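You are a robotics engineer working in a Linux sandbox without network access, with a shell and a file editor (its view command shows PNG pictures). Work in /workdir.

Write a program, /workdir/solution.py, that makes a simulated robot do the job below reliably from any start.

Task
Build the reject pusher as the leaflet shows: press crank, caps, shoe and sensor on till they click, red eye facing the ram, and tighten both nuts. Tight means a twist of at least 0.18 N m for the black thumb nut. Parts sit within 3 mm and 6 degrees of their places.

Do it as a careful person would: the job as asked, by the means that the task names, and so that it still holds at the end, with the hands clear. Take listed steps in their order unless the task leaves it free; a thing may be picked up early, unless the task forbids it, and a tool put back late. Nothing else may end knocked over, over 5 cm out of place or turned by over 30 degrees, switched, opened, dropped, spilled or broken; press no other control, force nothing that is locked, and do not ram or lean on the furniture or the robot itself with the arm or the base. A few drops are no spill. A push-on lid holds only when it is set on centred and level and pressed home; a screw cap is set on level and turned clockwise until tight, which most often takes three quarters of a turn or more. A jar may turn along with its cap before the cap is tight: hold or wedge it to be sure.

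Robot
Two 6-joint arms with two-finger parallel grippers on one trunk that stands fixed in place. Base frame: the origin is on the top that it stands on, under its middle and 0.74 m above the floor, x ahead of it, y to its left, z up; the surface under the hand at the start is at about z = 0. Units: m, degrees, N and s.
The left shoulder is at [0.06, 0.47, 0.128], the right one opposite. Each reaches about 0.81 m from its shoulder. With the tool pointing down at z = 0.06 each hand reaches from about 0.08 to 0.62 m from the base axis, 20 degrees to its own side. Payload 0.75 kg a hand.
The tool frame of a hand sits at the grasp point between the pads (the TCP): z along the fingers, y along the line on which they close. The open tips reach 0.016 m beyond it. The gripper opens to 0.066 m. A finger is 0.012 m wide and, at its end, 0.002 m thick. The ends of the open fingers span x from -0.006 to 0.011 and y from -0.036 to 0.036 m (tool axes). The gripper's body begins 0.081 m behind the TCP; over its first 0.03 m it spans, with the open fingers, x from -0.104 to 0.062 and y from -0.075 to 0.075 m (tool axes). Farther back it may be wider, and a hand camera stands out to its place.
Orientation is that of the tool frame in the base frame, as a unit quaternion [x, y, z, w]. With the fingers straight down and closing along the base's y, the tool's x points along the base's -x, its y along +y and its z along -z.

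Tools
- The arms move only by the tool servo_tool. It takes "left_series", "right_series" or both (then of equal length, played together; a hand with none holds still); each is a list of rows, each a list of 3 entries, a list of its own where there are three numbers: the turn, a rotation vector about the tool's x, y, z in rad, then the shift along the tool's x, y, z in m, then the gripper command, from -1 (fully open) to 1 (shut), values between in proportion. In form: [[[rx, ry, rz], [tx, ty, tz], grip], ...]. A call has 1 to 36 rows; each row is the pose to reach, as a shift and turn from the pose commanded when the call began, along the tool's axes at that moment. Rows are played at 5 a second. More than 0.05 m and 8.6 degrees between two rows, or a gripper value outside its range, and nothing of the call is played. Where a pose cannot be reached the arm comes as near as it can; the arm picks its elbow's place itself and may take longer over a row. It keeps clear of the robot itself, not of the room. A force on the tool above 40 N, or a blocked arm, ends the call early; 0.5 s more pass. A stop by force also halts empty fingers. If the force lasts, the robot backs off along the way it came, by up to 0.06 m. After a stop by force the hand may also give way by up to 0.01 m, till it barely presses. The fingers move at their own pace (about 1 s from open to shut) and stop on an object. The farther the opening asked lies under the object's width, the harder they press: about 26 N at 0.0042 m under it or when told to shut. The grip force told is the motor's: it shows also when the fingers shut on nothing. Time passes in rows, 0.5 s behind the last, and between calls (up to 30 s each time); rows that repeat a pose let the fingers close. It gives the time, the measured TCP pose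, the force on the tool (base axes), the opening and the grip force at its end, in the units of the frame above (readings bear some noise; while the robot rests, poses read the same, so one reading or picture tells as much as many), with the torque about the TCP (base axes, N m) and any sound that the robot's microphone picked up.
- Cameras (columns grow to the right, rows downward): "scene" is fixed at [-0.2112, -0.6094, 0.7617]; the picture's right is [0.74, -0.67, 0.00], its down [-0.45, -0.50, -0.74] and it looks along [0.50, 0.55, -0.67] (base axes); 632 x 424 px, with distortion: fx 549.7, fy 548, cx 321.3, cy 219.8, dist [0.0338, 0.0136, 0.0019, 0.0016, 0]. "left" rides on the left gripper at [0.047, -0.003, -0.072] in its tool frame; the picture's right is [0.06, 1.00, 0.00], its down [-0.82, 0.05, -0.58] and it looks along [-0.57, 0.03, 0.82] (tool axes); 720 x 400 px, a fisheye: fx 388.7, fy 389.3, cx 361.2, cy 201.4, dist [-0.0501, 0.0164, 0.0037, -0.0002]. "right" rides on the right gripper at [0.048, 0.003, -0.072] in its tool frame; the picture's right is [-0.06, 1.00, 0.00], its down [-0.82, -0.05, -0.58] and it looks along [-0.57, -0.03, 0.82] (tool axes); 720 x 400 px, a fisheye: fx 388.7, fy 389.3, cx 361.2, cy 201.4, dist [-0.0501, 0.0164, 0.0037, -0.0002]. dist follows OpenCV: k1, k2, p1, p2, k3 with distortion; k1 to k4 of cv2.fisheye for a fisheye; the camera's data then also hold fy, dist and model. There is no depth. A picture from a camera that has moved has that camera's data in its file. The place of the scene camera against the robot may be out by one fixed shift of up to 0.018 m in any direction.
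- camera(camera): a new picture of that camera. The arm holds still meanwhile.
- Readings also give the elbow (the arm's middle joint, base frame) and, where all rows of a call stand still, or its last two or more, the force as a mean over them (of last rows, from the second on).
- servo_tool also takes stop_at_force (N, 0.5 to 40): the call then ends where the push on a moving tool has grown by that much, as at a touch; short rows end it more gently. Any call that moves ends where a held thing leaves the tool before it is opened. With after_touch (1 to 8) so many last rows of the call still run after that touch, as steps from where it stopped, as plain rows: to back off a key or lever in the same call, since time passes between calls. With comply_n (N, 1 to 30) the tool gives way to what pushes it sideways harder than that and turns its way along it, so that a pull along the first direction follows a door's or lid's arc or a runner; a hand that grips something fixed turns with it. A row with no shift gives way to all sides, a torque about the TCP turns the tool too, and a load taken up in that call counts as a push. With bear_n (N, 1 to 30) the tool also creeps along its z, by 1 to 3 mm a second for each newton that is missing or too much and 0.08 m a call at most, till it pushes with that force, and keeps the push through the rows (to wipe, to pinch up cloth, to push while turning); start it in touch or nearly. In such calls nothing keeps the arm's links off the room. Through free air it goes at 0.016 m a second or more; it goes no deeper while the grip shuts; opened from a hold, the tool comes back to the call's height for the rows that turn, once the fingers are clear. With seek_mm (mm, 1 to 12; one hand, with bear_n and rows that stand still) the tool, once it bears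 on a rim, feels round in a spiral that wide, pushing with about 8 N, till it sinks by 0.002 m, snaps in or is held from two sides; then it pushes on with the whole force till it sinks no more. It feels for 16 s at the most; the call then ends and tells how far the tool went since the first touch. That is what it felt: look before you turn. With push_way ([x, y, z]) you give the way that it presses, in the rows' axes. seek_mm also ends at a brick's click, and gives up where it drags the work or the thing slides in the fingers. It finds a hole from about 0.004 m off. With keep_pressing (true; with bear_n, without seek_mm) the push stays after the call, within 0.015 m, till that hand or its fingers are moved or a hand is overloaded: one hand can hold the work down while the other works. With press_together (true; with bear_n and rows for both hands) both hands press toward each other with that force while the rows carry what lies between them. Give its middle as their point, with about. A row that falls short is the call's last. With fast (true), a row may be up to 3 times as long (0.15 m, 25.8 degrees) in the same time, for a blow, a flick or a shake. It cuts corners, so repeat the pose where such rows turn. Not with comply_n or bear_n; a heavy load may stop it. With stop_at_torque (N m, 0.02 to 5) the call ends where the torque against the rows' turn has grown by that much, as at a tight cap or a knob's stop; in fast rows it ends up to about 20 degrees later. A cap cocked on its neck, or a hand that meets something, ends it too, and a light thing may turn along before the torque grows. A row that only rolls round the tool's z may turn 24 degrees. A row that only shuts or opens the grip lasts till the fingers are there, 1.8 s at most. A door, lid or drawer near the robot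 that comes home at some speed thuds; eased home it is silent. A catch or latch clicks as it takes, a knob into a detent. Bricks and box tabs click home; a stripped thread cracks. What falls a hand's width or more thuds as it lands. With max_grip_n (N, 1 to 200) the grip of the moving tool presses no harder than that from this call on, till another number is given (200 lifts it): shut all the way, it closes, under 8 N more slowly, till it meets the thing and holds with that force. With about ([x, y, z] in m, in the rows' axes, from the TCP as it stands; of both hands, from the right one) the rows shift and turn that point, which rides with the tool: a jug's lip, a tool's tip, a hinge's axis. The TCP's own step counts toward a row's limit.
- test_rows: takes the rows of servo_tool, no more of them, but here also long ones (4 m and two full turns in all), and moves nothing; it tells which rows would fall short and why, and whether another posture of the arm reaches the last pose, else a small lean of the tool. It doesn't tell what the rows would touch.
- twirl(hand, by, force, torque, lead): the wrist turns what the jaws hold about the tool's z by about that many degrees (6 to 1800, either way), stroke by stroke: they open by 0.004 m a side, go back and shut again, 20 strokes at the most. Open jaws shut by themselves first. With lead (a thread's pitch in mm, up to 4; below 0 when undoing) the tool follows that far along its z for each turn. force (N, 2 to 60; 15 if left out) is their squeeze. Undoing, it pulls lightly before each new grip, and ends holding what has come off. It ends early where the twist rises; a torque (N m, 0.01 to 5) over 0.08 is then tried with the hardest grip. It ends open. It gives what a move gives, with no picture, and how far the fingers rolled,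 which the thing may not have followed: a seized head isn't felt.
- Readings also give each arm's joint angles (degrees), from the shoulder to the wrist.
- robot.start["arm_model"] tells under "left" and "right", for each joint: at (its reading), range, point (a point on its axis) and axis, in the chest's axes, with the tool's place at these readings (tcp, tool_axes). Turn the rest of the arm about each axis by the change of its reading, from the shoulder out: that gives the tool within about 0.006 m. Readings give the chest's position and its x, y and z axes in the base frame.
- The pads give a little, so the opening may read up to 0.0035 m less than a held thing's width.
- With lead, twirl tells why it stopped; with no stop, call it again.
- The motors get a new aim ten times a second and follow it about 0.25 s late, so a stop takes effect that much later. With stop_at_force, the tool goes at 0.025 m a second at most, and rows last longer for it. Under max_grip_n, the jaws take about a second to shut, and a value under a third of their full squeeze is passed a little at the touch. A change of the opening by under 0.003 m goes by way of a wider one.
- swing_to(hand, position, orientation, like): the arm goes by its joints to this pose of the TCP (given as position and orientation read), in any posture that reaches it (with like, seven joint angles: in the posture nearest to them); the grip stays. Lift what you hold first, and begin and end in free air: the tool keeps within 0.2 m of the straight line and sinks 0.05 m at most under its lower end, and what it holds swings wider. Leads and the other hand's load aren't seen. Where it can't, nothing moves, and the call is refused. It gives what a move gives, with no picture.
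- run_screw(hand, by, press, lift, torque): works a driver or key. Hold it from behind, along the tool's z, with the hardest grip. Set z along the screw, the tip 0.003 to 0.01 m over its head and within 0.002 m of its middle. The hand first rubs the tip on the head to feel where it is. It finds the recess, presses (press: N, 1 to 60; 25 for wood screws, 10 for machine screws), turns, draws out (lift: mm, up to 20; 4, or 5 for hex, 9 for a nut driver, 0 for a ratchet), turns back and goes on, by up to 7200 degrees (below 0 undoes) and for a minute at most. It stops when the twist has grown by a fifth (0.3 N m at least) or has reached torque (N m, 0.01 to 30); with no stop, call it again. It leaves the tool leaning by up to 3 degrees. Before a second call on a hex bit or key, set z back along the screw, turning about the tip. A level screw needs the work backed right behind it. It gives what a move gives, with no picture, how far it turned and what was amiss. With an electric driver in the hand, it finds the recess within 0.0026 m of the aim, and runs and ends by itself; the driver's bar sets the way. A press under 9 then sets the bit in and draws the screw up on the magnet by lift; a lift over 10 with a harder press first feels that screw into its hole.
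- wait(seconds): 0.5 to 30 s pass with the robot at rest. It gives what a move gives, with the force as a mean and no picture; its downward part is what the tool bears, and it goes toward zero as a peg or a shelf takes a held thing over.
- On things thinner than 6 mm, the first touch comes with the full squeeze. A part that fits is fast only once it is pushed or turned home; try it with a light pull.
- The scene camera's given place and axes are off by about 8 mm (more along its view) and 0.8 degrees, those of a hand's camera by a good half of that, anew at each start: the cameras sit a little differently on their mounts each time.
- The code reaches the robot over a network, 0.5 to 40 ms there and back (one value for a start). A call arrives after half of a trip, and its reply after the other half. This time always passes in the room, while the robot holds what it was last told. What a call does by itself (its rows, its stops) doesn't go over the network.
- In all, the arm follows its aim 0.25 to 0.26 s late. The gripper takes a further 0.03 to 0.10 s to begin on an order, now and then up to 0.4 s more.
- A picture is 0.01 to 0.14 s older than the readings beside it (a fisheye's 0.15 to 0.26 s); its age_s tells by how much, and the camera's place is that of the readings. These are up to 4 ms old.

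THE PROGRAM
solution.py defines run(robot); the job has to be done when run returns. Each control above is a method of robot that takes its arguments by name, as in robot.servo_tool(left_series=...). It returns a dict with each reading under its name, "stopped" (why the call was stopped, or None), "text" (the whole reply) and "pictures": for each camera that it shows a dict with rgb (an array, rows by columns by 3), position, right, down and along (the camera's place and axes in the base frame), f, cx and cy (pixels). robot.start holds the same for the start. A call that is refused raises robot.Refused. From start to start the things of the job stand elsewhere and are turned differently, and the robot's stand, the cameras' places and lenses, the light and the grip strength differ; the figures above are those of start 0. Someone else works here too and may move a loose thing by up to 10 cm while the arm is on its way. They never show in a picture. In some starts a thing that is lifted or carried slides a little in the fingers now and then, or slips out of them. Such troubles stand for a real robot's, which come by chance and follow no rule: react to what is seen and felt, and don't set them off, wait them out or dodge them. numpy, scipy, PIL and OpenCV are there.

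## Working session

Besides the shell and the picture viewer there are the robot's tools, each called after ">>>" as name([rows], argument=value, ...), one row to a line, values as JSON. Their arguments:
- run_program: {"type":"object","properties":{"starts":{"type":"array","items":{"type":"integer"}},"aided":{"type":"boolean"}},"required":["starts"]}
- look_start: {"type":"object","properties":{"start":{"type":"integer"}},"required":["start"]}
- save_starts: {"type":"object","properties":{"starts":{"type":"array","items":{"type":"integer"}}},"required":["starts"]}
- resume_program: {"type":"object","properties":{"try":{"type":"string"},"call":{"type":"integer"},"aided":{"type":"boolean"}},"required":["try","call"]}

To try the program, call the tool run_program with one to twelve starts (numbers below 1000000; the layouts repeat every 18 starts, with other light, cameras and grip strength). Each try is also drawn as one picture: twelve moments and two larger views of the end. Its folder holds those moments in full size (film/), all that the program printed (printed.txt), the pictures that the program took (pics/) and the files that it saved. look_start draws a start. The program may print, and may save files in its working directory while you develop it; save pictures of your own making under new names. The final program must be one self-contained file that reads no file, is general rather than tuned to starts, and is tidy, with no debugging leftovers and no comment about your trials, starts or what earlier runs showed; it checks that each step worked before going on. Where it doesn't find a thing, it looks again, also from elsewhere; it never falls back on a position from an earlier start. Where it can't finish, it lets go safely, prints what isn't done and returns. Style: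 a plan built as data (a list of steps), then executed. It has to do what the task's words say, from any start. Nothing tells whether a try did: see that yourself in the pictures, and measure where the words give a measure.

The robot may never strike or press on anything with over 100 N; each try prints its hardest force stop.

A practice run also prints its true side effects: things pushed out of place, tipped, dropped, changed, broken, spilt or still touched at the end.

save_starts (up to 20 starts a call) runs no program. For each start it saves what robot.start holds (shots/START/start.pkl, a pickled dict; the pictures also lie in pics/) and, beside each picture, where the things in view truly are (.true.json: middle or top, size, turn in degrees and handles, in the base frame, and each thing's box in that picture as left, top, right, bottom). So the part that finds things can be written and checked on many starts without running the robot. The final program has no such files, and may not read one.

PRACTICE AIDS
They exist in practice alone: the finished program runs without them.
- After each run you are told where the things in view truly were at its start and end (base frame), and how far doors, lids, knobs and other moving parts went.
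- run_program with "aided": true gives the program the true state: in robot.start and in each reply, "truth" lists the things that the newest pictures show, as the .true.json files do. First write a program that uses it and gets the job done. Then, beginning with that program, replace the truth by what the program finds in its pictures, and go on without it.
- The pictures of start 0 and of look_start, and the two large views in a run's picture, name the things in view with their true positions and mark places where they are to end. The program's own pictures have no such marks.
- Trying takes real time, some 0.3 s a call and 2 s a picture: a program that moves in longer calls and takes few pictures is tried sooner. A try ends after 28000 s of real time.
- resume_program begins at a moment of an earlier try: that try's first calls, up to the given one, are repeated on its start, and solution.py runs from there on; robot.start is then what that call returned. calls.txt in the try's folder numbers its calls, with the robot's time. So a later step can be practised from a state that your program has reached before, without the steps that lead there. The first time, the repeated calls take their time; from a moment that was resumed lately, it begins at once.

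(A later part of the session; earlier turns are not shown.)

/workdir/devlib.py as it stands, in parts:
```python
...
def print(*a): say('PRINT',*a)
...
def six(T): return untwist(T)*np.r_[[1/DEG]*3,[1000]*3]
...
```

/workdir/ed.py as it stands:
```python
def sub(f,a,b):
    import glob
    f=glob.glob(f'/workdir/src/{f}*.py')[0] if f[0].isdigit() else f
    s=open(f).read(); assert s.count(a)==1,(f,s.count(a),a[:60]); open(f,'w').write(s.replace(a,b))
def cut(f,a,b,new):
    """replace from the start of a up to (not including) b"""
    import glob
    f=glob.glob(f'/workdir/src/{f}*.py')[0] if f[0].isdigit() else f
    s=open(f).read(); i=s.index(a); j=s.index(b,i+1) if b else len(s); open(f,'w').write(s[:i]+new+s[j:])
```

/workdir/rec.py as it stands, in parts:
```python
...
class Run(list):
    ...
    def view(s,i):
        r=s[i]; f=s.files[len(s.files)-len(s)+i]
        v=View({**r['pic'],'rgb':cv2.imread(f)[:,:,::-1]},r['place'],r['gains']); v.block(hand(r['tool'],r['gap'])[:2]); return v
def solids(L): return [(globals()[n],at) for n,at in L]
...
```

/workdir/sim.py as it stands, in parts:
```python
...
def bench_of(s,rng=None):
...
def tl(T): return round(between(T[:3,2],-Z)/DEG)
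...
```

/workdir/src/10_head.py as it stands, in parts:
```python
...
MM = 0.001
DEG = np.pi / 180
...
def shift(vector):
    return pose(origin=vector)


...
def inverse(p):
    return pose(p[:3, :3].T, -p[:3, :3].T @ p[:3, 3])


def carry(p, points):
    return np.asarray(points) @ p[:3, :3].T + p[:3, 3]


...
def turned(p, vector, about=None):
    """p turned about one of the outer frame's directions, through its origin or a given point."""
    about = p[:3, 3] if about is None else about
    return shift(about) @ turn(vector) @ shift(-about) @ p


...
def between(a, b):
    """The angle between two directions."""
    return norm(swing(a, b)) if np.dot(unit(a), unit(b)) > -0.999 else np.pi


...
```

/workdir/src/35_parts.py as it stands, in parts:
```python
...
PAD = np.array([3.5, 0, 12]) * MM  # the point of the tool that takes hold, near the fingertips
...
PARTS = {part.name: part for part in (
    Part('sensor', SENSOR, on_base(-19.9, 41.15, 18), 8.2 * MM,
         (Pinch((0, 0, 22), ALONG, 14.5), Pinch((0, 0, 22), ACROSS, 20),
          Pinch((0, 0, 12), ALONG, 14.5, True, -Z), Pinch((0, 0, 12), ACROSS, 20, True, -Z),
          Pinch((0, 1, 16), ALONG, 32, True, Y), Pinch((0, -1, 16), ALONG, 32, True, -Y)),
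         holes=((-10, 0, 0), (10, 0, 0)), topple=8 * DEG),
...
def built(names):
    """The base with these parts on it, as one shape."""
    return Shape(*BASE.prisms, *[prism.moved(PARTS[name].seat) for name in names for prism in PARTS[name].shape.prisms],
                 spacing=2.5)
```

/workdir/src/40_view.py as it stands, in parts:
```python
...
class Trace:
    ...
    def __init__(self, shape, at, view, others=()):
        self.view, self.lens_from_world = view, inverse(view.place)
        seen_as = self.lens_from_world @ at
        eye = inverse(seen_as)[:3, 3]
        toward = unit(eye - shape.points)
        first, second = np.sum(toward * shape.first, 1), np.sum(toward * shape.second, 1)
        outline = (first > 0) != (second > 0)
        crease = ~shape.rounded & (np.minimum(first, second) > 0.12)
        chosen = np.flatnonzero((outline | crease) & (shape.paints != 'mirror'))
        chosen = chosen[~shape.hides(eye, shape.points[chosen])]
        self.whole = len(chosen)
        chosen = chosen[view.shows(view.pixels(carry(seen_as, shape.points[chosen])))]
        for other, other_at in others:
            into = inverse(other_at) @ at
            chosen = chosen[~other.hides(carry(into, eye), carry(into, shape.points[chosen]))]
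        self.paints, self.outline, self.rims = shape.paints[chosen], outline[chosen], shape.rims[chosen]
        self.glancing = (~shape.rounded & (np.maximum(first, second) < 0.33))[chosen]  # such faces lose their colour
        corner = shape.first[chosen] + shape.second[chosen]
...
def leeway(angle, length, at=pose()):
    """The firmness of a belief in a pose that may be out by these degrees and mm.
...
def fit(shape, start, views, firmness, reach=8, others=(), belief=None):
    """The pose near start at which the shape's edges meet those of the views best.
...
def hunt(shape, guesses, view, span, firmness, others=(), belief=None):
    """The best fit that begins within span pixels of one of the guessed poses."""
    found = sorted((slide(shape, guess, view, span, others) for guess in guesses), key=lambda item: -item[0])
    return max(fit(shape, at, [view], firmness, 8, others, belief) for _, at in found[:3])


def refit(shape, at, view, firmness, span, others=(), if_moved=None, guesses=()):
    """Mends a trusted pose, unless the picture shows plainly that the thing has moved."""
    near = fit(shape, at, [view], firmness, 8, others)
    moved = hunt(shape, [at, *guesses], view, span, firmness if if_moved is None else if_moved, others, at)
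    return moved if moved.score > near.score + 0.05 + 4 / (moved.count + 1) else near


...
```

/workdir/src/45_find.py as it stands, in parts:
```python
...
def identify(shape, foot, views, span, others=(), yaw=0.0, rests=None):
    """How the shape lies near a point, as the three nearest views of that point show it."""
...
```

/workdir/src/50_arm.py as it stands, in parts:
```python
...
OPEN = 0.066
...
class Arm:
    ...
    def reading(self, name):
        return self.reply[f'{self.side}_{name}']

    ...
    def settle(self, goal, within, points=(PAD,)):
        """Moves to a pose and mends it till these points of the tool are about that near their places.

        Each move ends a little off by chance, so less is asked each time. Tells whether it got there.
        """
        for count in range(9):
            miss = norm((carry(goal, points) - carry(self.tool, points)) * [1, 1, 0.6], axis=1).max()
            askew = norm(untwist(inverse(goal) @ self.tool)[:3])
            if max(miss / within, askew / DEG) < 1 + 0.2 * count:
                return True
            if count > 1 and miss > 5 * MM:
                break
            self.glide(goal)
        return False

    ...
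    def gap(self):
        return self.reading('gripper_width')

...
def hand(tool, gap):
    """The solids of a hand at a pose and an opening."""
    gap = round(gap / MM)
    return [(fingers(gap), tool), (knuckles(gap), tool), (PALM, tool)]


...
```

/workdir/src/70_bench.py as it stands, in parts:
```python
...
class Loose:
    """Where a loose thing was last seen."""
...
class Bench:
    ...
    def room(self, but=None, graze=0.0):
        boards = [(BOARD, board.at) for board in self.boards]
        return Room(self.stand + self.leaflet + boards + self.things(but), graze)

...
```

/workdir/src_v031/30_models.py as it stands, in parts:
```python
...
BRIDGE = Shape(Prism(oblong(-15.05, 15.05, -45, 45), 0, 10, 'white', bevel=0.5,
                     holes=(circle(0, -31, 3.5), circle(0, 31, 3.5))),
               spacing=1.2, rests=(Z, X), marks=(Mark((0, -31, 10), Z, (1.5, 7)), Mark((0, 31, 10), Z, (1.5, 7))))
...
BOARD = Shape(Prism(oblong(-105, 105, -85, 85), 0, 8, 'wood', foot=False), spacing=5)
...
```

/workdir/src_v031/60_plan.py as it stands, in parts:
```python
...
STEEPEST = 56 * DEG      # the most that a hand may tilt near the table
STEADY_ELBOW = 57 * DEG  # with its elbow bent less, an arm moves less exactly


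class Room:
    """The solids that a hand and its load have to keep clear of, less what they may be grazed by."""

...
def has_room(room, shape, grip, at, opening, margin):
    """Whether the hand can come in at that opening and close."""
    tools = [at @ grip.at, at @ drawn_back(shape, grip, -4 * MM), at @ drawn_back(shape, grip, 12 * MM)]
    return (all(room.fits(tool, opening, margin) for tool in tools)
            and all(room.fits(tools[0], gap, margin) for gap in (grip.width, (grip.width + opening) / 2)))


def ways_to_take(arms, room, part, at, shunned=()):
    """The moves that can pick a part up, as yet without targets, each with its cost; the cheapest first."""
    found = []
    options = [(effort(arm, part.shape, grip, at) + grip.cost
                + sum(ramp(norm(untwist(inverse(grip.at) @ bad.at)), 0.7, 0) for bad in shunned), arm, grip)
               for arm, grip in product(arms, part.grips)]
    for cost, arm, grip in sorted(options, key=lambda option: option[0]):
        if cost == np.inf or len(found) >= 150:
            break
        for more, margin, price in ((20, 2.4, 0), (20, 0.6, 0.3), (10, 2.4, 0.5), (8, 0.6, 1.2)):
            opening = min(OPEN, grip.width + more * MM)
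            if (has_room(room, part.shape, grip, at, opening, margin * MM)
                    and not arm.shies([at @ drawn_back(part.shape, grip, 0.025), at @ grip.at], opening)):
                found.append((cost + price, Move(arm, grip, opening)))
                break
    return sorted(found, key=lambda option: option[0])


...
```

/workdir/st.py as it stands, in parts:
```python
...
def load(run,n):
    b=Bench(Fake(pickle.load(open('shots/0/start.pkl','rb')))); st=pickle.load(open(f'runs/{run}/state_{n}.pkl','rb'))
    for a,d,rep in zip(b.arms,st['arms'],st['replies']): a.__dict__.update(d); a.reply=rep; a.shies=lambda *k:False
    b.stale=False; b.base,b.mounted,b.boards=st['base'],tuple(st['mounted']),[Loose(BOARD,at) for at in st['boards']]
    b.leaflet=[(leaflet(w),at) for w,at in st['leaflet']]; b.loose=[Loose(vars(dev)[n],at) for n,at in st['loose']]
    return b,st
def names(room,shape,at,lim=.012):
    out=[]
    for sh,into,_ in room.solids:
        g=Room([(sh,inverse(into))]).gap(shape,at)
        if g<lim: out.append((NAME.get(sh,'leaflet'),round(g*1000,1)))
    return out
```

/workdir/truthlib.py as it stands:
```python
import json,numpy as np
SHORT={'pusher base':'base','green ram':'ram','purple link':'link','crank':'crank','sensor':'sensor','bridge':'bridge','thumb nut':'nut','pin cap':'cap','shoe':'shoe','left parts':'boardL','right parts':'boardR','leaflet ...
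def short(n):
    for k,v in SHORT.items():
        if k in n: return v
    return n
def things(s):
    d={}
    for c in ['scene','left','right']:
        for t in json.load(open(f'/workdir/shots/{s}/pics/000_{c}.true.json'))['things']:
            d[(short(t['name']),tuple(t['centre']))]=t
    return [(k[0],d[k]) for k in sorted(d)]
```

View /workdir/v/a.png

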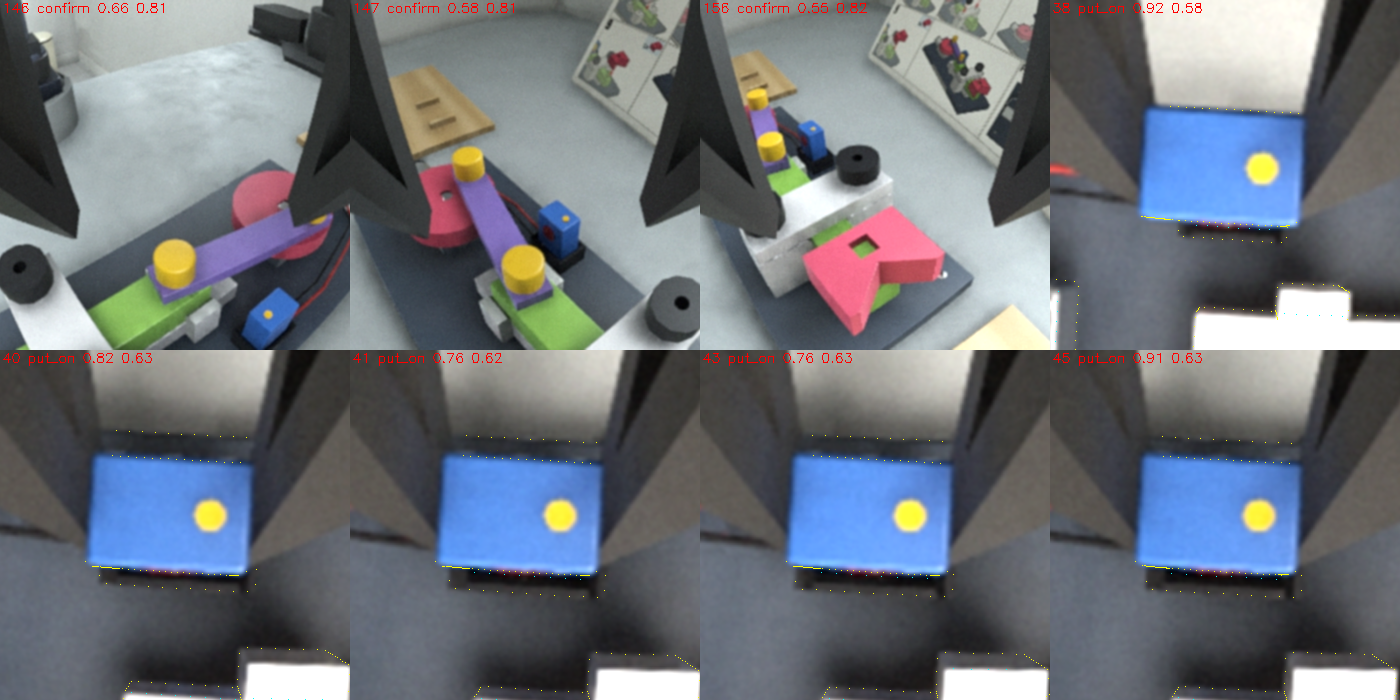

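```bash
cd /workdir && cat > slid2.py <<'E'
from rec import *
np.set_printoptions(precision=1,suppress=True,linewidth=200)
for d in sorted(glob.glob('runs/028*')+glob.glob('runs/031*')+glob.glob('runs/033*')+glob.glob('runs/026*')):
    R=Run(d[5:])
    for i,r in enumerate(R):
        if r['tag'] in('pick_up','put_on') and r['fits'] and r['fits'][0][3] is not None and not r['fits'][0][4] and r['fits'][0][0]!='BASE':
            n,at,sc,prior,_=r['fits'][0]; sh=globals()[n]; ch=six(inverse(prior)@at)
            if norm(ch[:3])>1.5 or norm(ch[3:])>1.2:
                v=R.view(i); held=inverse(r['tool'])@prior
                near=fit(sh,prior,[v],leeway(.25,.5),8)
                moved=hunt(sh,[prior]+[r['tool']@turned(held,Y*a*DEG,PAD) for a in(-8,-4,4,8)],v,24,leeway([0.5, 2.5, 0.5], [1.2, 0.5, 1.2],held),(),prior)
                print(d[5:],i,r['tag'],n,f'near {near.score:.2f}x{near.count}={near.score*near.count:.0f} moved {moved.score:.2f}x{moved.count}={moved.score*moved.count:.0f}',re.sub(' +',' ',str(six(inverse(prior)@moved.at))))
E
python3 slid2.py
```

```text
026_start37 179 put_on CAP near 0.54x48=26 moved 0.72x57=41 [-0.1 -5.3 0. 1.1 -0. 0.2]
026_start37 199 pick_up SHOE near 0.46x148=69 moved 0.77x148=114 [-0.3 -0.1 -2.6 -1. -0.7 0.8]
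026_start38 80 pick_up NUT near 0.58x108=62 moved 0.59x108=64 [-0.3 0.1 0.3 0.9 0.8 1.1]
026_start38 105 pick_up NUT near 0.85x121=103 moved 0.86x120=104 [ 0.2 -0. 0.1 -0.5 -0.2 1.5]
026_start39 37 pick_up SENSOR near 0.76x93=71 moved 0.79x93=74 [-0.1 -0.2 0.2 0.2 -0.1 2.2]
026_start39 96 pick_up NUT near 0.65x106=69 moved 0.68x106=73 [ 0.4 -0.3 -0.4 -0.6 -1.1 1.4]
026_start43 57 pick_up RAM near 0.61x272=165 moved 0.64x258=164 [-0.5 -0.6 -0.1 -1.8 -0. 1. ]
026_start43 58 put_on RAM near 0.57x264=151 moved 0.64x263=169 [-1. -1.5 -0.2 -1.3 -0.6 -0.1]
026_start43 80 pick_up NUT near 0.74x110=81 moved 0.76x110=84 [ 0.1 0.5 0. -0.5 0.3 1.7]
026_start43 127 put_on CAP near 0.40x39=16 moved 0.59x42=25 [-2.6 -4.5 0. 1.6 -0.5 0.2]
026_start48 117 pick_up NUT near 0.79x103=81 moved 0.80x102=81 [-0. -0.3 0.2 0.9 -0.2 1.3]
026_start48 168 pick_up LINK near 0.75x187=140 moved 0.75x187=140 [ 0. 0.2 -0.3 0.8 0. 1.4]
026_start48 199 put_on SHOE near 0.18x159=29 moved 0.44x186=81 [-0.3 7.6 0. 0.6 1.6 -3.5]
026_start49 122 pick_up NUT near 0.55x107=59 moved 0.59x107=63 [ 0.1 -0.4 -0.2 0.7 -0.2 2.6]
026_start49 145 pick_up NUT near 0.86x118=101 moved 0.90x117=105 [ 0.1 -0.1 0.2 -0.5 0. 2.1]
026_start50 57 pick_up RAM near 0.67x146=98 moved 0.66x147=96 [-0.6 1.2 0.2 1.2 -0.3 1.2]
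026_start50 63 pick_up RAM near 0.61x153=93 moved 0.71x149=106 [-0. -1.2 -0.2 -0.7 -0. 2.8]
026_start50 124 pick_up LINK near 0.76x159=121 moved 0.77x159=123 [-0. -0. 0.1 0.5 -0. 1.3]
026_start53 69 pick_up BRIDGE near 0.71x197=140 moved 0.71x196=139 [ 0.2 -0.3 -0.1 0.1 0.1 2.1]
026_start53 85 pick_up NUT near 0.60x109=65 moved 0.62x109=67 [-0.2 0.1 -0.3 -1.4 0.4 1.6]
026_start53 129 pick_up LINK near 0.66x178=117 moved 0.74x179=132 [ 0.1 1.6 0.1 -1.6 0.1 -0.7]
026_start53 130 put_on LINK near 0.69x179=124 moved 0.80x177=142 [ 0.2 -1.9 -0.2 0.6 -0.1 1.7]
026_start59 133 pick_up CAP near 0.74x48=36 moved 0.77x48=37 [ 3. 0.1 -0. 0.2 -1.3 0.2]
028_start54 69 pick_up BRIDGE near 0.65x192=126 moved 0.65x192=125 [-0.4 -0. -0.2 -0.1 -0.5 1.2]
028_start54 79 pick_up NUT near 0.74x116=86 moved 0.81x112=90 [ 0.5 -0.1 0.1 0.1 0.2 2.5]
028_start54 85 put_on NUT near 0.60x113=68 moved 0.73x112=82 [-2.6 0.5 -0.1 -0.1 -0.4 0.2]
028_start54 140 pick_up CAP near 0.75x44=33 moved 0.78x46=36 [ 0.6 0.7 0. 1.3 -0.7 0.6]
028_start55 69 pick_up BRIDGE near 0.72x191=137 moved 0.72x191=138 [ 0.1 -0.1 -0.2 0.2 -1.6 1. ]
028_start55 112 pick_up NUT near 0.73x120=87 moved 0.80x119=95 [ 0.7 0.2 -0. -0. 0.1 3. ]
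028_start55 141 pick_up CAP near 0.67x50=34 moved 0.87x57=50 [-5.9 1.7 -0. -0.4 -1.7 0.4]
028_start55 162 pick_up SHOE near 0.27x144=39 moved 0.76x147=111 [-0.2 -0. -3.3 -1. -1.2 1. ]
028_start55 168 pick_up SHOE near 0.86x291=251 moved 0.86x292=252 [-0.3 -0. -0. 0.5 -0. 1.8]
028_start56 39 put_on SENSOR near 0.72x92=67 moved 0.83x92=77 [ 0.1 -1.8 0.1 0.2 -0.3 0.4]
028_start56 48 put_on CRANK near 0.70x186=130 moved 0.76x188=143 [-0.2 0.4 -0.5 -0.3 -0.3 -4.1]
028_start56 108 put_on BRIDGE near 0.79x179=141 moved 0.79x182=145 [-0.4 0. -0. 0.1 -0.3 -2.9]
028_start56 188 put_on CAP near 0.63x46=29 moved 0.78x45=35 [-1.5 -0.8 -0. 0.1 -0.2 0. ]
028_start57 97 pick_up NUT near 0.59x107=63 moved 0.62x106=66 [-0.1 0.5 -0.5 -1.5 -0.1 1.4]
028_start58 133 put_on CAP near 0.39x40=16 moved 0.56x44=24 [ 1.6 1.6 0. -0.1 0. -0.3]
028_start58 142 pick_up CAP near 0.44x49=21 moved 0.57x50=29 [ 3.9 -1.2 0. -0. 0.2 -1.2]
028_start58 153 pick_up SHOE near 0.84x292=244 moved 0.83x292=243 [-0.2 0. -0.4 0.5 -0.1 1.3]
028_start60 91 pick_up NUT near 0.62x106=66 moved 0.64x106=68 [ 0.4 -0.2 -0.5 0.4 -1.3 1.1]
028_start61 82 pick_up NUT near 0.06x106=6 moved 0.49x109=53 [-0.1 -0.6 0.2 -2. 0.5 1.9]
028_start61 102 pick_up NUT near 0.66x109=72 moved 0.68x107=72 [ 0. -0.1 0.5 -0.3 1.1 1. ]
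028_start61 121 pick_up LINK near 0.67x154=103 moved 0.72x157=113 [-0.1 1.3 -0.1 2. -0. 1. ]
028_start62 86 pick_up NUT near 0.74x102=76 moved 0.80x102=82 [ 0.1 0.3 -0.4 0. 0.1 2.2]
028_start62 125 pick_up LINK near 0.71x178=126 moved 0.73x178=130 [-0. -1.2 -0.2 1.1 0. 0.3]
028_start62 155 pick_up SHOE near 0.82x291=239 moved 0.83x291=241 [-0.2 0. 0.2 0.7 0. 1.9]
028_start62 156 put_on SHOE near 0.62x291=180 moved 0.80x293=235 [ 0. 2.8 -0.1 -0. -0. -0.9]
028_start63 39 put_on SENSOR near 0.80x38=30 moved 0.93x103=95 [-4.1 0. -0.1 0. -2.1 -0.4]
028_start63 59 put_on RAM near 0.51x142=72 moved 0.59x146=86 [-0.3 2.5 0.2 -0.6 -0.1 -1.6]
028_start63 71 put_on BRIDGE near 0.62x195=121 moved 0.78x201=156 [ 0. 0.1 -0. 0.2 0.9 -3.6]
028_start63 87 put_on NUT near 0.73x107=78 moved 0.74x106=78 [-0. 0.2 0.2 1.5 0.5 1.2]
028_start63 135 pick_up LINK near 0.71x188=133 moved 0.71x188=134 [ 0. -0. -0.3 -0.7 0. 1.5]
028_start66 110 put_on BRIDGE near 0.38x193=74 moved 0.54x190=102 [-5.5 -0.2 -0.2 -0.1 -0.8 0.1]
031_start64 59 put_on RAM near 0.59x137=81 moved 0.68x139=94 [ 0. 1.7 -0.2 -0.5 -0. -1.3]
031_start64 70 pick_up BRIDGE near 0.74x202=150 moved 0.76x202=153 [ 0.2 0.1 0.1 -0.2 0.5 1.6]
031_start64 80 pick_up NUT near 0.75x104=78 moved 0.79x103=81 [-0.1 -0.2 0.4 0.5 -0.1 1.7]
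031_start64 100 pick_up NUT near 0.77x104=80 moved 0.78x102=80 [-0.1 0.1 -0.3 -0.4 0.5 1.3]
031_start64 119 pick_up LINK near 0.65x159=104 moved 0.66x160=105 [-0. -0.1 0.1 1. -0. 0.9]
031_start65 58 put_on RAM near 0.57x253=143 moved 0.70x261=182 [ 0.5 -0.5 0.2 1.5 -0.3 -1. ]
031_start65 81 put_on NUT near 0.72x107=77 moved 0.72x105=75 [ 0.2 0.2 -0.3 1.6 -1.3 1. ]
031_start65 100 pick_up NUT near 0.76x120=92 moved 0.79x118=94 [-0.2 -0.3 0.1 0.2 -0. 1.7]
031_start65 119 pick_up LINK near 0.71x158=112 moved 0.72x158=114 [-0.1 0.7 -0.1 1.4 -0. 1. ]
031_start67 59 pick_up RAM near 0.66x144=95 moved 0.71x143=102 [ 0. 0.4 -0.7 -0.6 0.6 2. ]
031_start67 65 pick_up RAM near 0.55x150=83 moved 0.69x148=102 [ 0.1 1.7 0.3 0. 0.2 -2. ]
031_start67 129 pick_up LINK near 0.65x153=99 moved 0.74x151=111 [ 0. 2.3 0. 0.4 0. -0.2]
031_start67 130 put_on LINK near 0.63x153=96 moved 0.77x152=117 [-0.1 -2.3 -0. -0. -0.2 1.5]
031_start68 58 pick_up RAM near 0.61x134=81 moved 0.64x135=87 [ 0.6 0.7 -0.6 1.9 0.4 0.6]
031_start68 64 pick_up RAM near 0.61x137=84 moved 0.66x136=90 [-0.2 1.5 0.5 -0.3 0.3 0.5]
031_start68 106 pick_up NUT near 0.79x119=94 moved 0.82x115=94 [ 0. -0.1 0.1 0.3 0.1 2.2]
031_start69 97 put_on NUT near 0.29x110=32 moved 0.68x109=74 [ 0.2 -0.5 0. -2. -0.2 1.2]
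031_start69 135 pick_up LINK near 0.74x165=123 moved 0.75x165=125 [-0.2 -0.3 -0.1 -1. -0.1 1.4]
031_start69 147 pick_up CAP near 0.57x41=23 moved 0.72x51=37 [-1.6 0.1 0. -0.1 0.2 -0.4]
031_start70 122 pick_up NUT near 0.73x117=86 moved 0.76x117=89 [-0.3 0.6 -0.1 -0.2 -0.2 2. ]
031_start71 69 pick_up BRIDGE near 0.69x196=135 moved 0.69x198=137 [-0.4 0.1 -0. -0.1 -0.1 1.5]
031_start73 39 put_on SENSOR near 0.70x98=68 moved 0.82x104=85 [ 0.1 -2. 0. -0.3 0.2 -0.6]
031_start73 72 pick_up BRIDGE near 0.66x174=115 moved 0.70x172=120 [-0.4 0.1 -0.3 -0.2 2.1 1.4]
031_start73 164 pick_up SHOE near 0.27x147=39 moved 0.73x149=109 [-0.3 0. -3.3 -1.1 -1. 1.1]
031_start77 48 put_on CRANK near 0.74x147=108 moved 0.76x148=113 [-0.3 -0.9 0.4 -0. -0.1 -2.1]
031_start77 126 pick_up CAP near 0.40x50=20 moved 0.61x50=30 [ 3.7 -0.1 0. 0.1 0.2 1.1]
031_start88 159 pick_up NUT near 0.43x117=51 moved 0.82x115=94 [-0.6 0.5 0.1 -0.5 -0.7 3.9]
031_start88 212 pick_up SHOE near 0.43x234=102 moved 0.87x229=199 [ 0.8 3.9 -0.1 -0.6 0.2 -4.4]
033_start106 144 put_on RAM near 0.53x141=74 moved 0.75x137=102 [ 0.4 3.8 -0.2 0.2 -0. -1.8]
033_start106 164 pick_up NUT near 0.66x105=69 moved 0.71x105=75 [ 0.2 -0.1 -0.4 0.2 -0.7 2.8]
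033_start81 37 pick_up SENSOR near 0.70x39=27 moved 0.87x102=89 [-6.1 -0.1 0.1 -0.2 -3. 0. ]
033_start81 73 put_on RAM near 0.53x145=77 moved 0.61x145=89 [ 0.5 -0.7 0.1 -1.3 -0.2 -1. ]
033_start83 60 put_on RAM near 0.38x250=96 moved 0.64x261=167 [-0.2 4.7 -0.3 -1.5 -0.2 -2. ]
033_start83 153 pick_up SHOE near 0.80x293=235 moved 0.81x293=237 [ 0.1 -0.9 -0.1 1.6 0. 0.4]
033_start84 76 put_on BRIDGE near 0.04x227=9 moved 0.11x232=25 [ 4.2 -0.3 1.5 1.4 2. 3.9]
033_start84 121 pick_up NUT near 0.62x105=65 moved 0.66x105=69 [ 0. -0.1 -0.1 0.5 -0.2 1.8]
033_start84 150 pick_up CAP near 0.82x46=38 moved 0.83x46=38 [-0.7 0.2 0. 0.3 1.1 0.8]
033_start85 109 pick_up NUT near 0.79x121=95 moved 0.83x118=98 [ 0.3 -0.1 0.2 -0.9 -0.4 2.4]
033_start86 58 pick_up RAM near 0.71x135=96 moved 0.76x136=103 [-1.1 0.1 0.2 0.7 -0.2 1.2]
033_start87 57 pick_up RAM near 0.72x239=173 moved 0.72x237=171 [-0.2 -0.3 0.3 0.1 0.7 1.6]
033_start87 125 put_on LINK near 0.73x158=116 moved 0.83x155=128 [ 0. -1.6 -0.1 0.4 -0.2 1.2]
033_start87 135 put_on CAP near 0.54x35=19 moved 0.71x54=38 [ 3.2 -3.3 -0. 0.7 0.8 0.3]
033_start89 58 pick_up RAM near 0.68x138=94 moved 0.70x138=97 [ 0.1 -0.8 0.1 -1.1 0.1 1.4]
033_start89 59 put_on RAM near 0.45x138=61 moved 0.57x139=80 [ 0. 0.2 0.4 -0.7 0.4 -0.9]
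033_start89 87 put_on NUT near 0.44x107=47 moved 0.45x107=48 [ 0.7 -0.3 -0.3 -0.3 -1.1 0.5]
033_start89 132 put_on LINK near 0.83x164=136 moved 0.84x166=140 [ 0.1 1. -0.1 -0.5 0.2 -0.7]
033_start91 69 pick_up BRIDGE near 0.68x200=135 moved 0.70x199=140 [ 0.3 -0.1 -0.3 0.1 -1.8 1.4]
033_start91 79 pick_up NUT near 0.83x115=95 moved 0.86x114=98 [ 0.1 0.2 -0. -0. 0. 2. ]
033_start91 157 pick_up SHOE near 0.62x186=116 moved 0.72x143=104 [-0.6 0. -2.5 -1. -0.9 1.2]
033_start95 94 pick_up RAM near 0.66x307=203 moved 0.68x290=197 [ 0.1 -0.7 -0.4 1.4 -0.2 -0.3]
033_start95 95 put_on RAM near 0.44x311=136 moved 0.66x329=218 [ 0. 3.6 0.2 -0.5 0.1 -2.5]
033_start95 228 pick_up SHOE near 0.81x294=238 moved 0.81x294=237 [-0.1 -0.2 0.1 0.1 0. 1.3]
033_start95 229 put_on SHOE near 0.75x296=221 moved 0.87x296=259 [ 0. 2.6 -0.1 -0.4 -0. -1.1]
033_start95 230 put_on SHOE near 0.59x296=174 moved 0.87x293=255 [-0. 3.8 -0. -0.8 -0. -1.9]
```

```bash
cd /workdir && python3 - <<'E'
from ed import *
sub('40','''        chosen = np.flatnonzero((outline | crease) & (shape.paints != 'mirror'))
''','''        end_on = np.abs(np.sum(toward * shape.ways, 1)) > 0.97
        chosen = np.flatnonzero((outline | crease) & ~end_on & (shape.paints != 'mirror'))
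''')
E
cat > cmpfit.py <<'E'
from rec import *
import collections
np.set_printoptions(precision=2,suppress=True,linewidth=200)
D=collections.defaultdict(list); names=list(PARTS)
for d in sorted(glob.glob('runs/033*')+glob.glob('runs/028_start63')):
    R=Run(d[5:]); steps=sorted(int(f.split('_')[-1][:-4]) for f in glob.glob(d+'/state_*.pkl'))
    for i,r in enumerate(R):
        if r['tag'] not in('pick_up','put_on') or i%2 and r['fits'][0][0]!='SENSOR': continue
        v=R.view(i)
        for n,at,sc,prior,oth in r['fits']:
            if prior is None: continue
            sh=globals()[n]; inhand=n!='BASE' and not oth
            if n=='BASE': sh=built(tuple(names[:sum(s<r['call'] for s in steps)-2])); f=refit(sh,prior,v,leeway(.3,3),45,solids(oth))
            elif inhand:
                held=inverse(r['tool'])@prior
                f=refit(sh,prior,v,leeway(.25,.5),24,if_moved=leeway([0.5, 2.5, 0.5], [1.2, 0.5, 1.2],held),guesses=[r['tool']@turned(held,Y*a*DEG,PAD) for a in(-8,-4,4,8)])
            else: f=refit(sh,prior,v,leeway([0.05, 0.05, 1], [3, 3, 0.15],prior),20,solids(oth))
            c=six(inverse(at)@f.at); D[n,inhand].append((f.score-sc,f.score,norm(c[:3]),norm(c[3:])))
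            if norm(c[:3])>1.5 or norm(c[3:])>1: print(d[5:],i,n,inhand,round(sc,2),round(f.score,2),f.count,c.round(1))
for k,x in D.items(): x=np.array(x); print(k,len(x),'dscore',np.percentile(x[:,0],[0,50,100]),'min',x[:,1].min().round(2),'dpose90',np.percentile(x[:,2:],90,axis=0))
E
python3 cmpfit.py
```

```text
028_start63 39 SENSOR True 0.93 0.8 38 [ 4.1 -0.   0.   0.   2.1  0.5]
033_start81 37 SENSOR True 0.87 0.7 39 [ 6.1  0.1 -0.1  0.1  3.1  0.3]
('SENSOR', False) 26 dscore [-0.15  0.    0.09] min 0.4 dpose90 [0.24 0.1 ]
('SENSOR', True) 49 dscore [-0.17  0.    0.1 ] min 0.66 dpose90 [0.12 0.1 ]
('BASE', False) 157 dscore [-0.01  0.    0.03] min 0.44 dpose90 [0.03 0.09]
('CRANK', False) 13 dscore [-0.02  0.    0.03] min 0.68 dpose90 [0.14 0.01]
('CRANK', True) 19 dscore [0.   0.   0.01] min 0.68 dpose90 [0.   0.01]
('RAM', False) 14 dscore [-0.03  0.    0.01] min 0.58 dpose90 [0.04 0.18]
('RAM', True) 21 dscore [-0.03  0.    0.02] min 0.48 dpose90 [0.07 0.16]
('BRIDGE', False) 13 dscore [0. 0. 0.] min 0.7 dpose90 [0. 0.]
('BRIDGE', True) 20 dscore [-0.  0.  0.] min 0.11 dpose90 [0. 0.]
('NUT', False) 34 dscore [-0.02  0.    0.  ] min 0.59 dpose90 [0. 0.]
('NUT', True) 53 dscore [-0.06  0.    0.  ] min 0.37 dpose90 [0. 0.]
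('LINK', False) 11 dscore [0. 0. 0.] min 0.67 dpose90 [0. 0.]
('LINK', True) 16 dscore [-0.  0.  0.] min 0.7 dpose90 [0. 0.]
('CAP', False) 25 dscore [-0.1   0.    0.08] min 0.55 dpose90 [0.04 0.03]
('CAP', True) 37 dscore [-0.13  0.    0.04] min 0.41 dpose90 [0.02 0.05]
('SHOE', False) 13 dscore [-0.    0.01  0.05] min 0.73 dpose90 [0.03 0.03]
('SHOE', True) 19 dscore [0.   0.   0.01] min 0.71 dpose90 [0. 0.]
```

```bash
cd /workdir && grep -m4 "lowered" runs/028_start63/log.txt | cut -c1-80; cat idt.py | head -24; cat stock.py | head -24
```

```text
[129|240s|p40]   lowered; left [ 1.1 -1.2  1.9] F [0.0, 4.3, 3.8]
[162|304s|p50]   lowered; left [-0.2  0.2  2.4] F [-1.0, -0.3, 9.0]
[269|378s|p60]   lowered; left [ 0.3 -0.4  2.3] F [-4.8, 15.7, 0.6]
[370|472s|p72]   lowered; left [0.3 0.1 2.7] F [-10.0, -16.2, 3.0]
# re-run identify on recorded close-ups and compare with the truth
from rec import *
from truthlib import short
def truth_of(R,idx,name,mid):
    T=[t for i in idx for t in (R[i]['truth'] or []) if short(t['name'])==name.lower()]
    return min(T,key=lambda t:norm(t['centre']-mid)) if T else None
def redo(R,i):
    n,foot,idx,others,yaw=R[i]['ident']; V=[R.view(k) for k in idx]; sh=globals()[n]
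    f=identify(sh,foot,V,30,solids(others),yaw); mid=carry(f.at,sh.middle)
    return sh,n,V,f,mid,truth_of(R,idx,n,mid)
if __name__=='__main__':
  ims=[]
  for d in sorted(sum([glob.glob('runs/'+p) for p in sys.argv[1].split(',')],[])):
    R=Run(d[5:]); seen=set()
    for i,r in enumerate(R):
        if 'ident' in r and (len(sys.argv)<3 or r['ident'][0] in sys.argv[2]):
            key=(r['ident'][0],*np.round(r['ident'][1][:2]/.02))
            if key in seen: continue
            seen.add(key); t0=time.time(); sh,n,V,f,mid,t=redo(R,i)
            print(d[5:],i,n,f'{f.score:.2f} m{marked(sh,f.at,V):.2f} tilt {between(f.at[:3,2],Z)/DEG:.0f}/{t and t["tilt"]} yaw {heading(f.at[:3,0])/DEG:.1f}/{t and t["yaw"]}',t and (mid-t['centre'])*1000,f'{time.time()-t0:.1f}s')
            ims+=[tile(v,[(sh,f.at)],mid,int(min(200,30+sh.radius*2600)),200,f'{d[14:]} {i}') for v in V]
  mont(ims,6,'v/a.png')
# offline take_stock on the recorded survey of a run
from rec import *
import dev
from truthlib import short,things
def bench_of(name,n=32):
    R=Run(name); s=int(name.split('start')[1]); b=Bench(Fake(pickle.load(open('shots/0/start.pkl','rb'))))
    st=pickle.load(open(sorted(glob.glob(R.dir+'/state_*.pkl'),key=lambda f:int(f.split('_')[-1][:-4]))[1],'rb'))
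    for a,d in zip(b.arms,st['arms']): a.__dict__.update(d)
    b.base=st['base']; b.leaflet=[(leaflet(w),at) for w,at in st['leaflet']]
    return R,b,[R.view(i) for i in range(n)],s
NAME={v:k for k,v in vars(dev).items() if isinstance(v,Shape)}
if __name__=='__main__':
  _id=dev.identify; C=[]
  def ident(shape,foot,*a):
      f=_id(shape,foot,*a); C.append((NAME[shape],f.score,carry(f.at,shape.middle),between(f.at[:3,2],Z)/DEG)); return f
  dev.identify=ident
  for d in sorted(sum([glob.glob('runs/'+p) for p in sys.argv[1].split(',')],[])):
    R,b,V,s=bench_of(d[5:]); C.clear(); t0=time.time(); b.take_stock(V); T=things(s%18)+things(s%18+18); line=f'{d[5:]} {time.time()-t0:.0f}s'
    def near(n,m): return min(((norm((t['centre']-m)[:2]),t) for k,t in T if k.startswith(n.lower())),key=lambda x:x[0])
    for it in b.loose:
        n=NAME[it.shape]; m=carry(it.at,it.shape.middle); e,t=near(n,m); sc=[c for c in C if np.allclose(c[2],m)][0]
        line+=f' | {n[:3]} {sc[1]:.2f}'+(f' ERR{e*1000:.0f}' if e>.012 else '')+(f' t{sc[3]:.0f}/{t["tilt"]}' if abs(sc[3]-t['tilt'])>8 else '')
    print(line,'| false:',[(c[0][:3],round(float(c[1]),2)) for c in C if near(c[0],c[2])[0]>.02 and c[1]>.35])
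    if len(sys.argv)>2: [print(c[0],f'{c[1]:.2f}',c[2]*1000,f'{c[3]:.0f}') for c in C if c[0]==sys.argv[2]]
```

```bash
cd /workdir && cat > cmpid.py <<'E'
from rec import *
np.set_printoptions(precision=2,suppress=True,linewidth=200); D=[]
for d in sorted(glob.glob('runs/033*')+glob.glob('runs/031*')):
    R=Run(d[5:])
    for i,r in enumerate(R):
        if 'ident' in r:
            n,foot,idx,others,yaw=r['ident']; sh=globals()[n]; f=identify(sh,foot,[R.view(k) for k in idx],30,solids(others),yaw); _,at,sc=r['fits'][0][:3]
            dm=norm(carry(f.at,sh.middle)-carry(at,sh.middle))*1000; dt=between(f.at[:3,2],at[:3,2])/DEG; dy=between(f.at[:3,0],at[:3,0])/DEG*(n in('SENSOR','CRANK','RAM','SHOE'))
            D.append((f.score-sc,dm))
            if dm>.7 or dt>2 or dy>3 or f.score<.5: print(d[5:],i,n,f'{sc:.2f}->{f.score:.2f} d{dm:.1f} tilt{between(at[:3,2],Z)/DEG:.0f}->{between(f.at[:3,2],Z)/DEG:.0f} dyaw{dy:.0f}',flush=True)
print(len(D),np.percentile(D,[0,50,90],axis=0))
E
(timeout 570 python3 stock.py '033*,031*' > /tmp/st.txt 2>&1 &); timeout 570 python3 cmpid.py; sleep 5; cut -c5-230 /tmp/st.txt | sed 's/ | / /g'
```

```text
031_start77 123 CAP 0.60->0.63 d0.5 tilt90->85 dyaw0
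033_start106 94 CRANK 0.00->0.00 d0.0 tilt180->180 dyaw0
start64 21s SEN 0.84 CRA 0.96 RAM 0.89 BRI 0.74 NUT 0.86 NUT 0.86 LIN 0.75 CAP 0.85 CAP 0.68 SHO 0.87 false: []
start65 15s SEN 0.85 CRA 0.93 RAM 0.94 BRI 1.04 NUT 0.90 NUT 0.83 LIN 0.75 CAP 0.85 CAP 0.81 SHO 0.83 false: []
start67 28s SEN 1.04 CRA 0.67 RAM 0.87 BRI 0.56 NUT 0.89 NUT 0.77 LIN 0.79 CAP 0.77 CAP 0.75 SHO 0.90 false: []
start68 18s SEN 0.99 CRA 1.02 RAM 0.93 BRI 0.91 NUT 0.87 NUT 0.79 LIN 0.74 CAP 0.76 CAP 0.72 SHO 0.91 false: []
start69 16s SEN 0.98 CRA 0.92 RAM 0.63 t0/77 BRI 1.07 NUT 0.89 NUT 0.87 LIN 0.78 CAP 0.80 CAP 0.76 SHO 0.84 false: []
start70 18s SEN 1.00 CRA 0.66 RAM 0.90 BRI 0.97 NUT 0.92 NUT 0.87 LIN 0.80 CAP 0.83 CAP 0.81 SHO 0.86 false: []
start71 26s SEN 1.11 CRA 1.07 RAM 1.03 BRI 0.50 t19/0 NUT 0.90 NUT 0.89 LIN 0.82 CAP 0.78 CAP 0.66 SHO 0.88 false: []
start73 20s SEN 1.00 CRA 0.79 RAM 0.90 BRI 0.87 NUT 0.81 NUT 0.64 t0/90 LIN 0.80 CAP 0.79 CAP 0.76 SHO 0.88 false: []
start77 23s SEN 1.10 CRA 0.90 RAM 0.80 BRI 0.79 NUT 0.92 NUT 0.91 LIN 0.79 CAP 0.80 CAP 0.80 SHO 0.77 false: []
start88 20s SEN 0.91 CRA 0.69 RAM 0.93 BRI 1.00 NUT 0.89 NUT 0.85 LIN 0.78 CAP 0.80 CAP 0.77 SHO 0.82 false: []
start106 19s SEN 0.87 CRA 0.78 RAM 0.94 BRI 0.94 NUT 0.89 NUT 0.88 LIN 0.74 CAP 0.83 CAP 0.81 SHO 0.78 false: []
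start81 25s SEN 0.97 CRA 0.78 RAM 0.96 BRI 0.72 NUT 0.87 NUT 0.86 LIN 0.75 CAP 0.65 CAP 0.63 SHO 0.73 false: []
start83 37s SEN 0.78 CRA 0.61 RAM 0.91 BRI 0.94 NUT 0.87 NUT 0.83 LIN 0.77 CAP 0.82 CAP 0.76 SHO 0.79 false: []
start84 35s SEN 0.94 CRA 0.66 t166/14 RAM 0.93 BRI 0.73 t12/0 NUT 0.89 NUT 0.84 LIN 0.78 CAP 0.84 CAP 0.82 SHO 0.77 false: []
start85 20s SEN 1.10 CRA 1.01 RAM 0.92 BRI 0.76 NUT 0.87 NUT 0.73 LIN 0.82 CAP 0.85 CAP 0.76 SHO 0.91 false: []
start86 24s SEN 0.97 CRA 0.90 RAM 0.88 BRI 0.83 NUT 0.88 NUT 0.76 LIN 0.76 CAP 0.79 CAP 0.69 SHO 0.85 false: []
start87 31s SEN 0.93 CRA 1.05 RAM 0.88 BRI 1.10 NUT 0.89 NUT 0.88 LIN 0.79 CAP 0.78 CAP 0.69 SHO 0.83 false: []
start89 39s SEN 1.02 CRA 1.01 RAM 0.98 BRI 0.53 t12/0 NUT 0.86 NUT 0.80 LIN 0.79 CAP 0.65 CAP 0.62 t12/0 SHO 0.86 false: []
start91 46s SEN 1.08 CRA 0.92 RAM 0.90 BRI 0.43 t15/0 NUT 0.87 NUT 0.85 LIN 0.84 CAP 0.80 CAP 0.78 SHO 0.85 false: []
start95 19s SEN 1.07 CRA 0.95 RAM 0.95 BRI 0.85 NUT 0.92 NUT 0.86 LIN 0.84 CAP 0.80 CAP 0.76 SHO 0.82 false: []
```

```bash
cd /workdir && python3 sim.py 'range(18)' > /tmp/s_before.txt 2>&1; python3 - <<'E'
from ed import *
sub('60','''        for more, margin, price in ((20, 2.4, 0), (20, 0.6, 0.3), (10, 2.4, 0.5), (8, 0.6, 1.2)):
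            opening = min(OPEN, grip.width + more * MM)
            if (has_room(room, part.shape, grip, at, opening, margin * MM)
''','''        for more, below, beside, price in APPROACHES:
            opening = min(OPEN, grip.width + more * MM)
            if (has_room(room, part.shape, grip, shift(Z * (beside - below) * MM) @ at, opening, beside * MM)
''')
sub('60','''STEADY_ELBOW = 57 * DEG  # with its elbow bent less, an arm moves less exactly
''','''STEADY_ELBOW = 57 * DEG  # with its elbow bent less, an arm moves less exactly

# How much wider than a part the fingers open, the room that they keep below and beside them (mm), and the cost.
APPROACHES = (20, 2.4, 4, 0), (20, 0.6, 4, 0.3), (12, 0.6, 4, 0.5), (12, 0.6, 1.5, 0.9), (8, 0.6, 0.6, 1.2)
''')
sub('50','''            if count > 1 and miss > 5 * MM:
''','''            if count > 1 and miss > 5 * MM or self.reading('wrist_force')[2] > 22:
''')
E
python3 sim.py 'range(18)' > /tmp/s_after.txt 2>&1; diff <(sed -E 's/ [0-9]+s$//; s/\| /\n/g' /tmp/s_before.txt) <(sed -E 's/ [0-9]+s$//; s/\| /\n/g' /tmp/s_after.txt) | grep '^[<>]' | cut -c1-70 | head -50; grep -c ERR /tmp/s_after.txt; python3 - <<'E'
import pickle,glob,numpy as np
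F=[(m['F'][2],d,m['call']) for d in glob.glob('runs/03[13]*/mot.pkl') for m in pickle.load(open(d,'rb')) if 'settle' in m['who']]
print(len(F),sorted(F)[-6:])
E
```

```text
Still running in the background as job /tmp/bash_jobs.1000/c57d9f2c7ffd (pid 31652).
```

```bash
cat /tmp/bash_jobs.1000/c57d9f2c7ffd/stdout | cut -c1-300; grep -oE " [0-9]+s$" /tmp/s_before.txt | tr -d '\n'; echo;  grep -oE " [0-9]+s$" /tmp/s_after.txt | tr -d '\n'
```

```text
< shoe R30/30 20s 334.8
> shoe R30/30 21s 333.6
< nut R15/15w26>[ 0.39 -0.42]t0 R 17s 318.6
> nut R15/15w26>[ 0.39 -0.42]t0 R 19s 318.6
< cap R15/15 19s 298.8
> cap R15/15 20s 298.8
< cap R13/15 16s 298.4
> cap R13/15 15s 298.4
< cap R15/15 16s 342.8
> cap R15/15 17s 342.8
< cap R15/15 16s 291.6
> cap R15/15 18s 291.6
< cap R14/15 19s 314.0
> cap R14/15 21s 314.0
< shoe R23/30 25s 387.0
> shoe R23/30 24s 387.0
< cap R15/15 16s 296.2
> cap R15/15 14s 295.4
< cap R30/30 15s 287.0
> cap R30/30 13s 286.0
< shoe R30/30 23s 349.8
> shoe R30/30 22s 349.8
< cap R15/15 18s 312.0
> cap R15/15 14s 311.0
< shoe R15/15 17s 318.2
> shoe R15/15 18s 318.2
0
2607 [(9.1, 'runs/033_start83/mot.pkl', 795), (9.7, 'runs/031_start88/mot.pkl', 874), (9.8, 'runs/033_start84/mot.pkl', 545), (12.0, 'runs/033_start81/mot.pkl', 1197), (12.1, 'runs/031_start77/mot.pkl', 382), (35.9, 'runs/033_start84/mot.pkl', 462)]
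```

```bash
cd /workdir && grep -n swing_to runs/032_start81/calls.txt | cut -d: -f2 | tr '\n' ';'; echo; grep STEP runs/033_start81/log.txt | cut -c1-40 | head -6; n=$(grep swing_to runs/032_start81/calls.txt | sed -n 4p | cut -d' ' -f1); sed -n "$((n-4)),$((n+3))p" runs/032_start81/calls.txt; python3 - <<'E'
from sim2 import *
b=bench_of(12); st=pickle.load(open('runs/033_start84/state_401.pkl','rb')); R=pickle.load(open('runs/033_start84/log.pkl','rb'))
print([six(a)[2:5] for a in st['boards']]); b.boards=[Loose(BOARD,a) for a in st['boards']]
item=next(i for i in b.loose if i.shape is BRIDGE); item.at=R[67]['fits'][0][1]
for c,m in ways_to_take(b.arms,b.room(item),PARTS['bridge'],item.at)[:5]: print(round(c,2),tl(item.at@m.grip.at),m.opening,m.grip.spare,round(Room([(BOARD,a) for a in st['boards']]).gap(*hand(item.at@m.grip.at,m.opening)[0])*1000,1))
E
```

```text
2 1.5 s swing_to;4 3.1 s swing_to;347 457.3 s swing_to;349 459.0 s swing_to;465 678.6 s swing_to;467 680.3 s swing_to;587 897.0 s swing_to;589 898.6 s swing_to;665 1094.3 s swing_to;667 1096.0 s swing_to;783 1310.8 s swing_to;785 1312.5 s swing_to;877 1535.8 s swing_to;879 1537.4 s swing_to;
[0|0s|p-1] STEP survey cpu 1 rss 100 13:
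[70|143s|p31] STEP sensor cpu 42 rss 220
[275|406s|p55] STEP crank cpu 53 rss 220
[312|477s|p65] STEP ram cpu 58 rss 220 1
[444|574s|p78] STEP bridge cpu 64 rss 22
[604|671s|p89] STEP first nut cpu 70 rss
345 448.9 s test_rows
346 456.6 s servo_tool
347 457.3 s swing_to
348 458.3 s servo_tool
349 459.0 s swing_to
350 459.9 s servo_tool
351 464.1 s servo_tool
352 464.1 s camera
[array([-90.12, 267.3 , 312.73]), array([  89.84,  265.45, -245.93])]
2.22 30 0.05 True 1.5
2.26 15 0.038 False 1.0
2.66 30 0.05 True 3.7
2.72 15 0.041999999999999996 False 1.6
2.85 37 0.05 True 1.3
```

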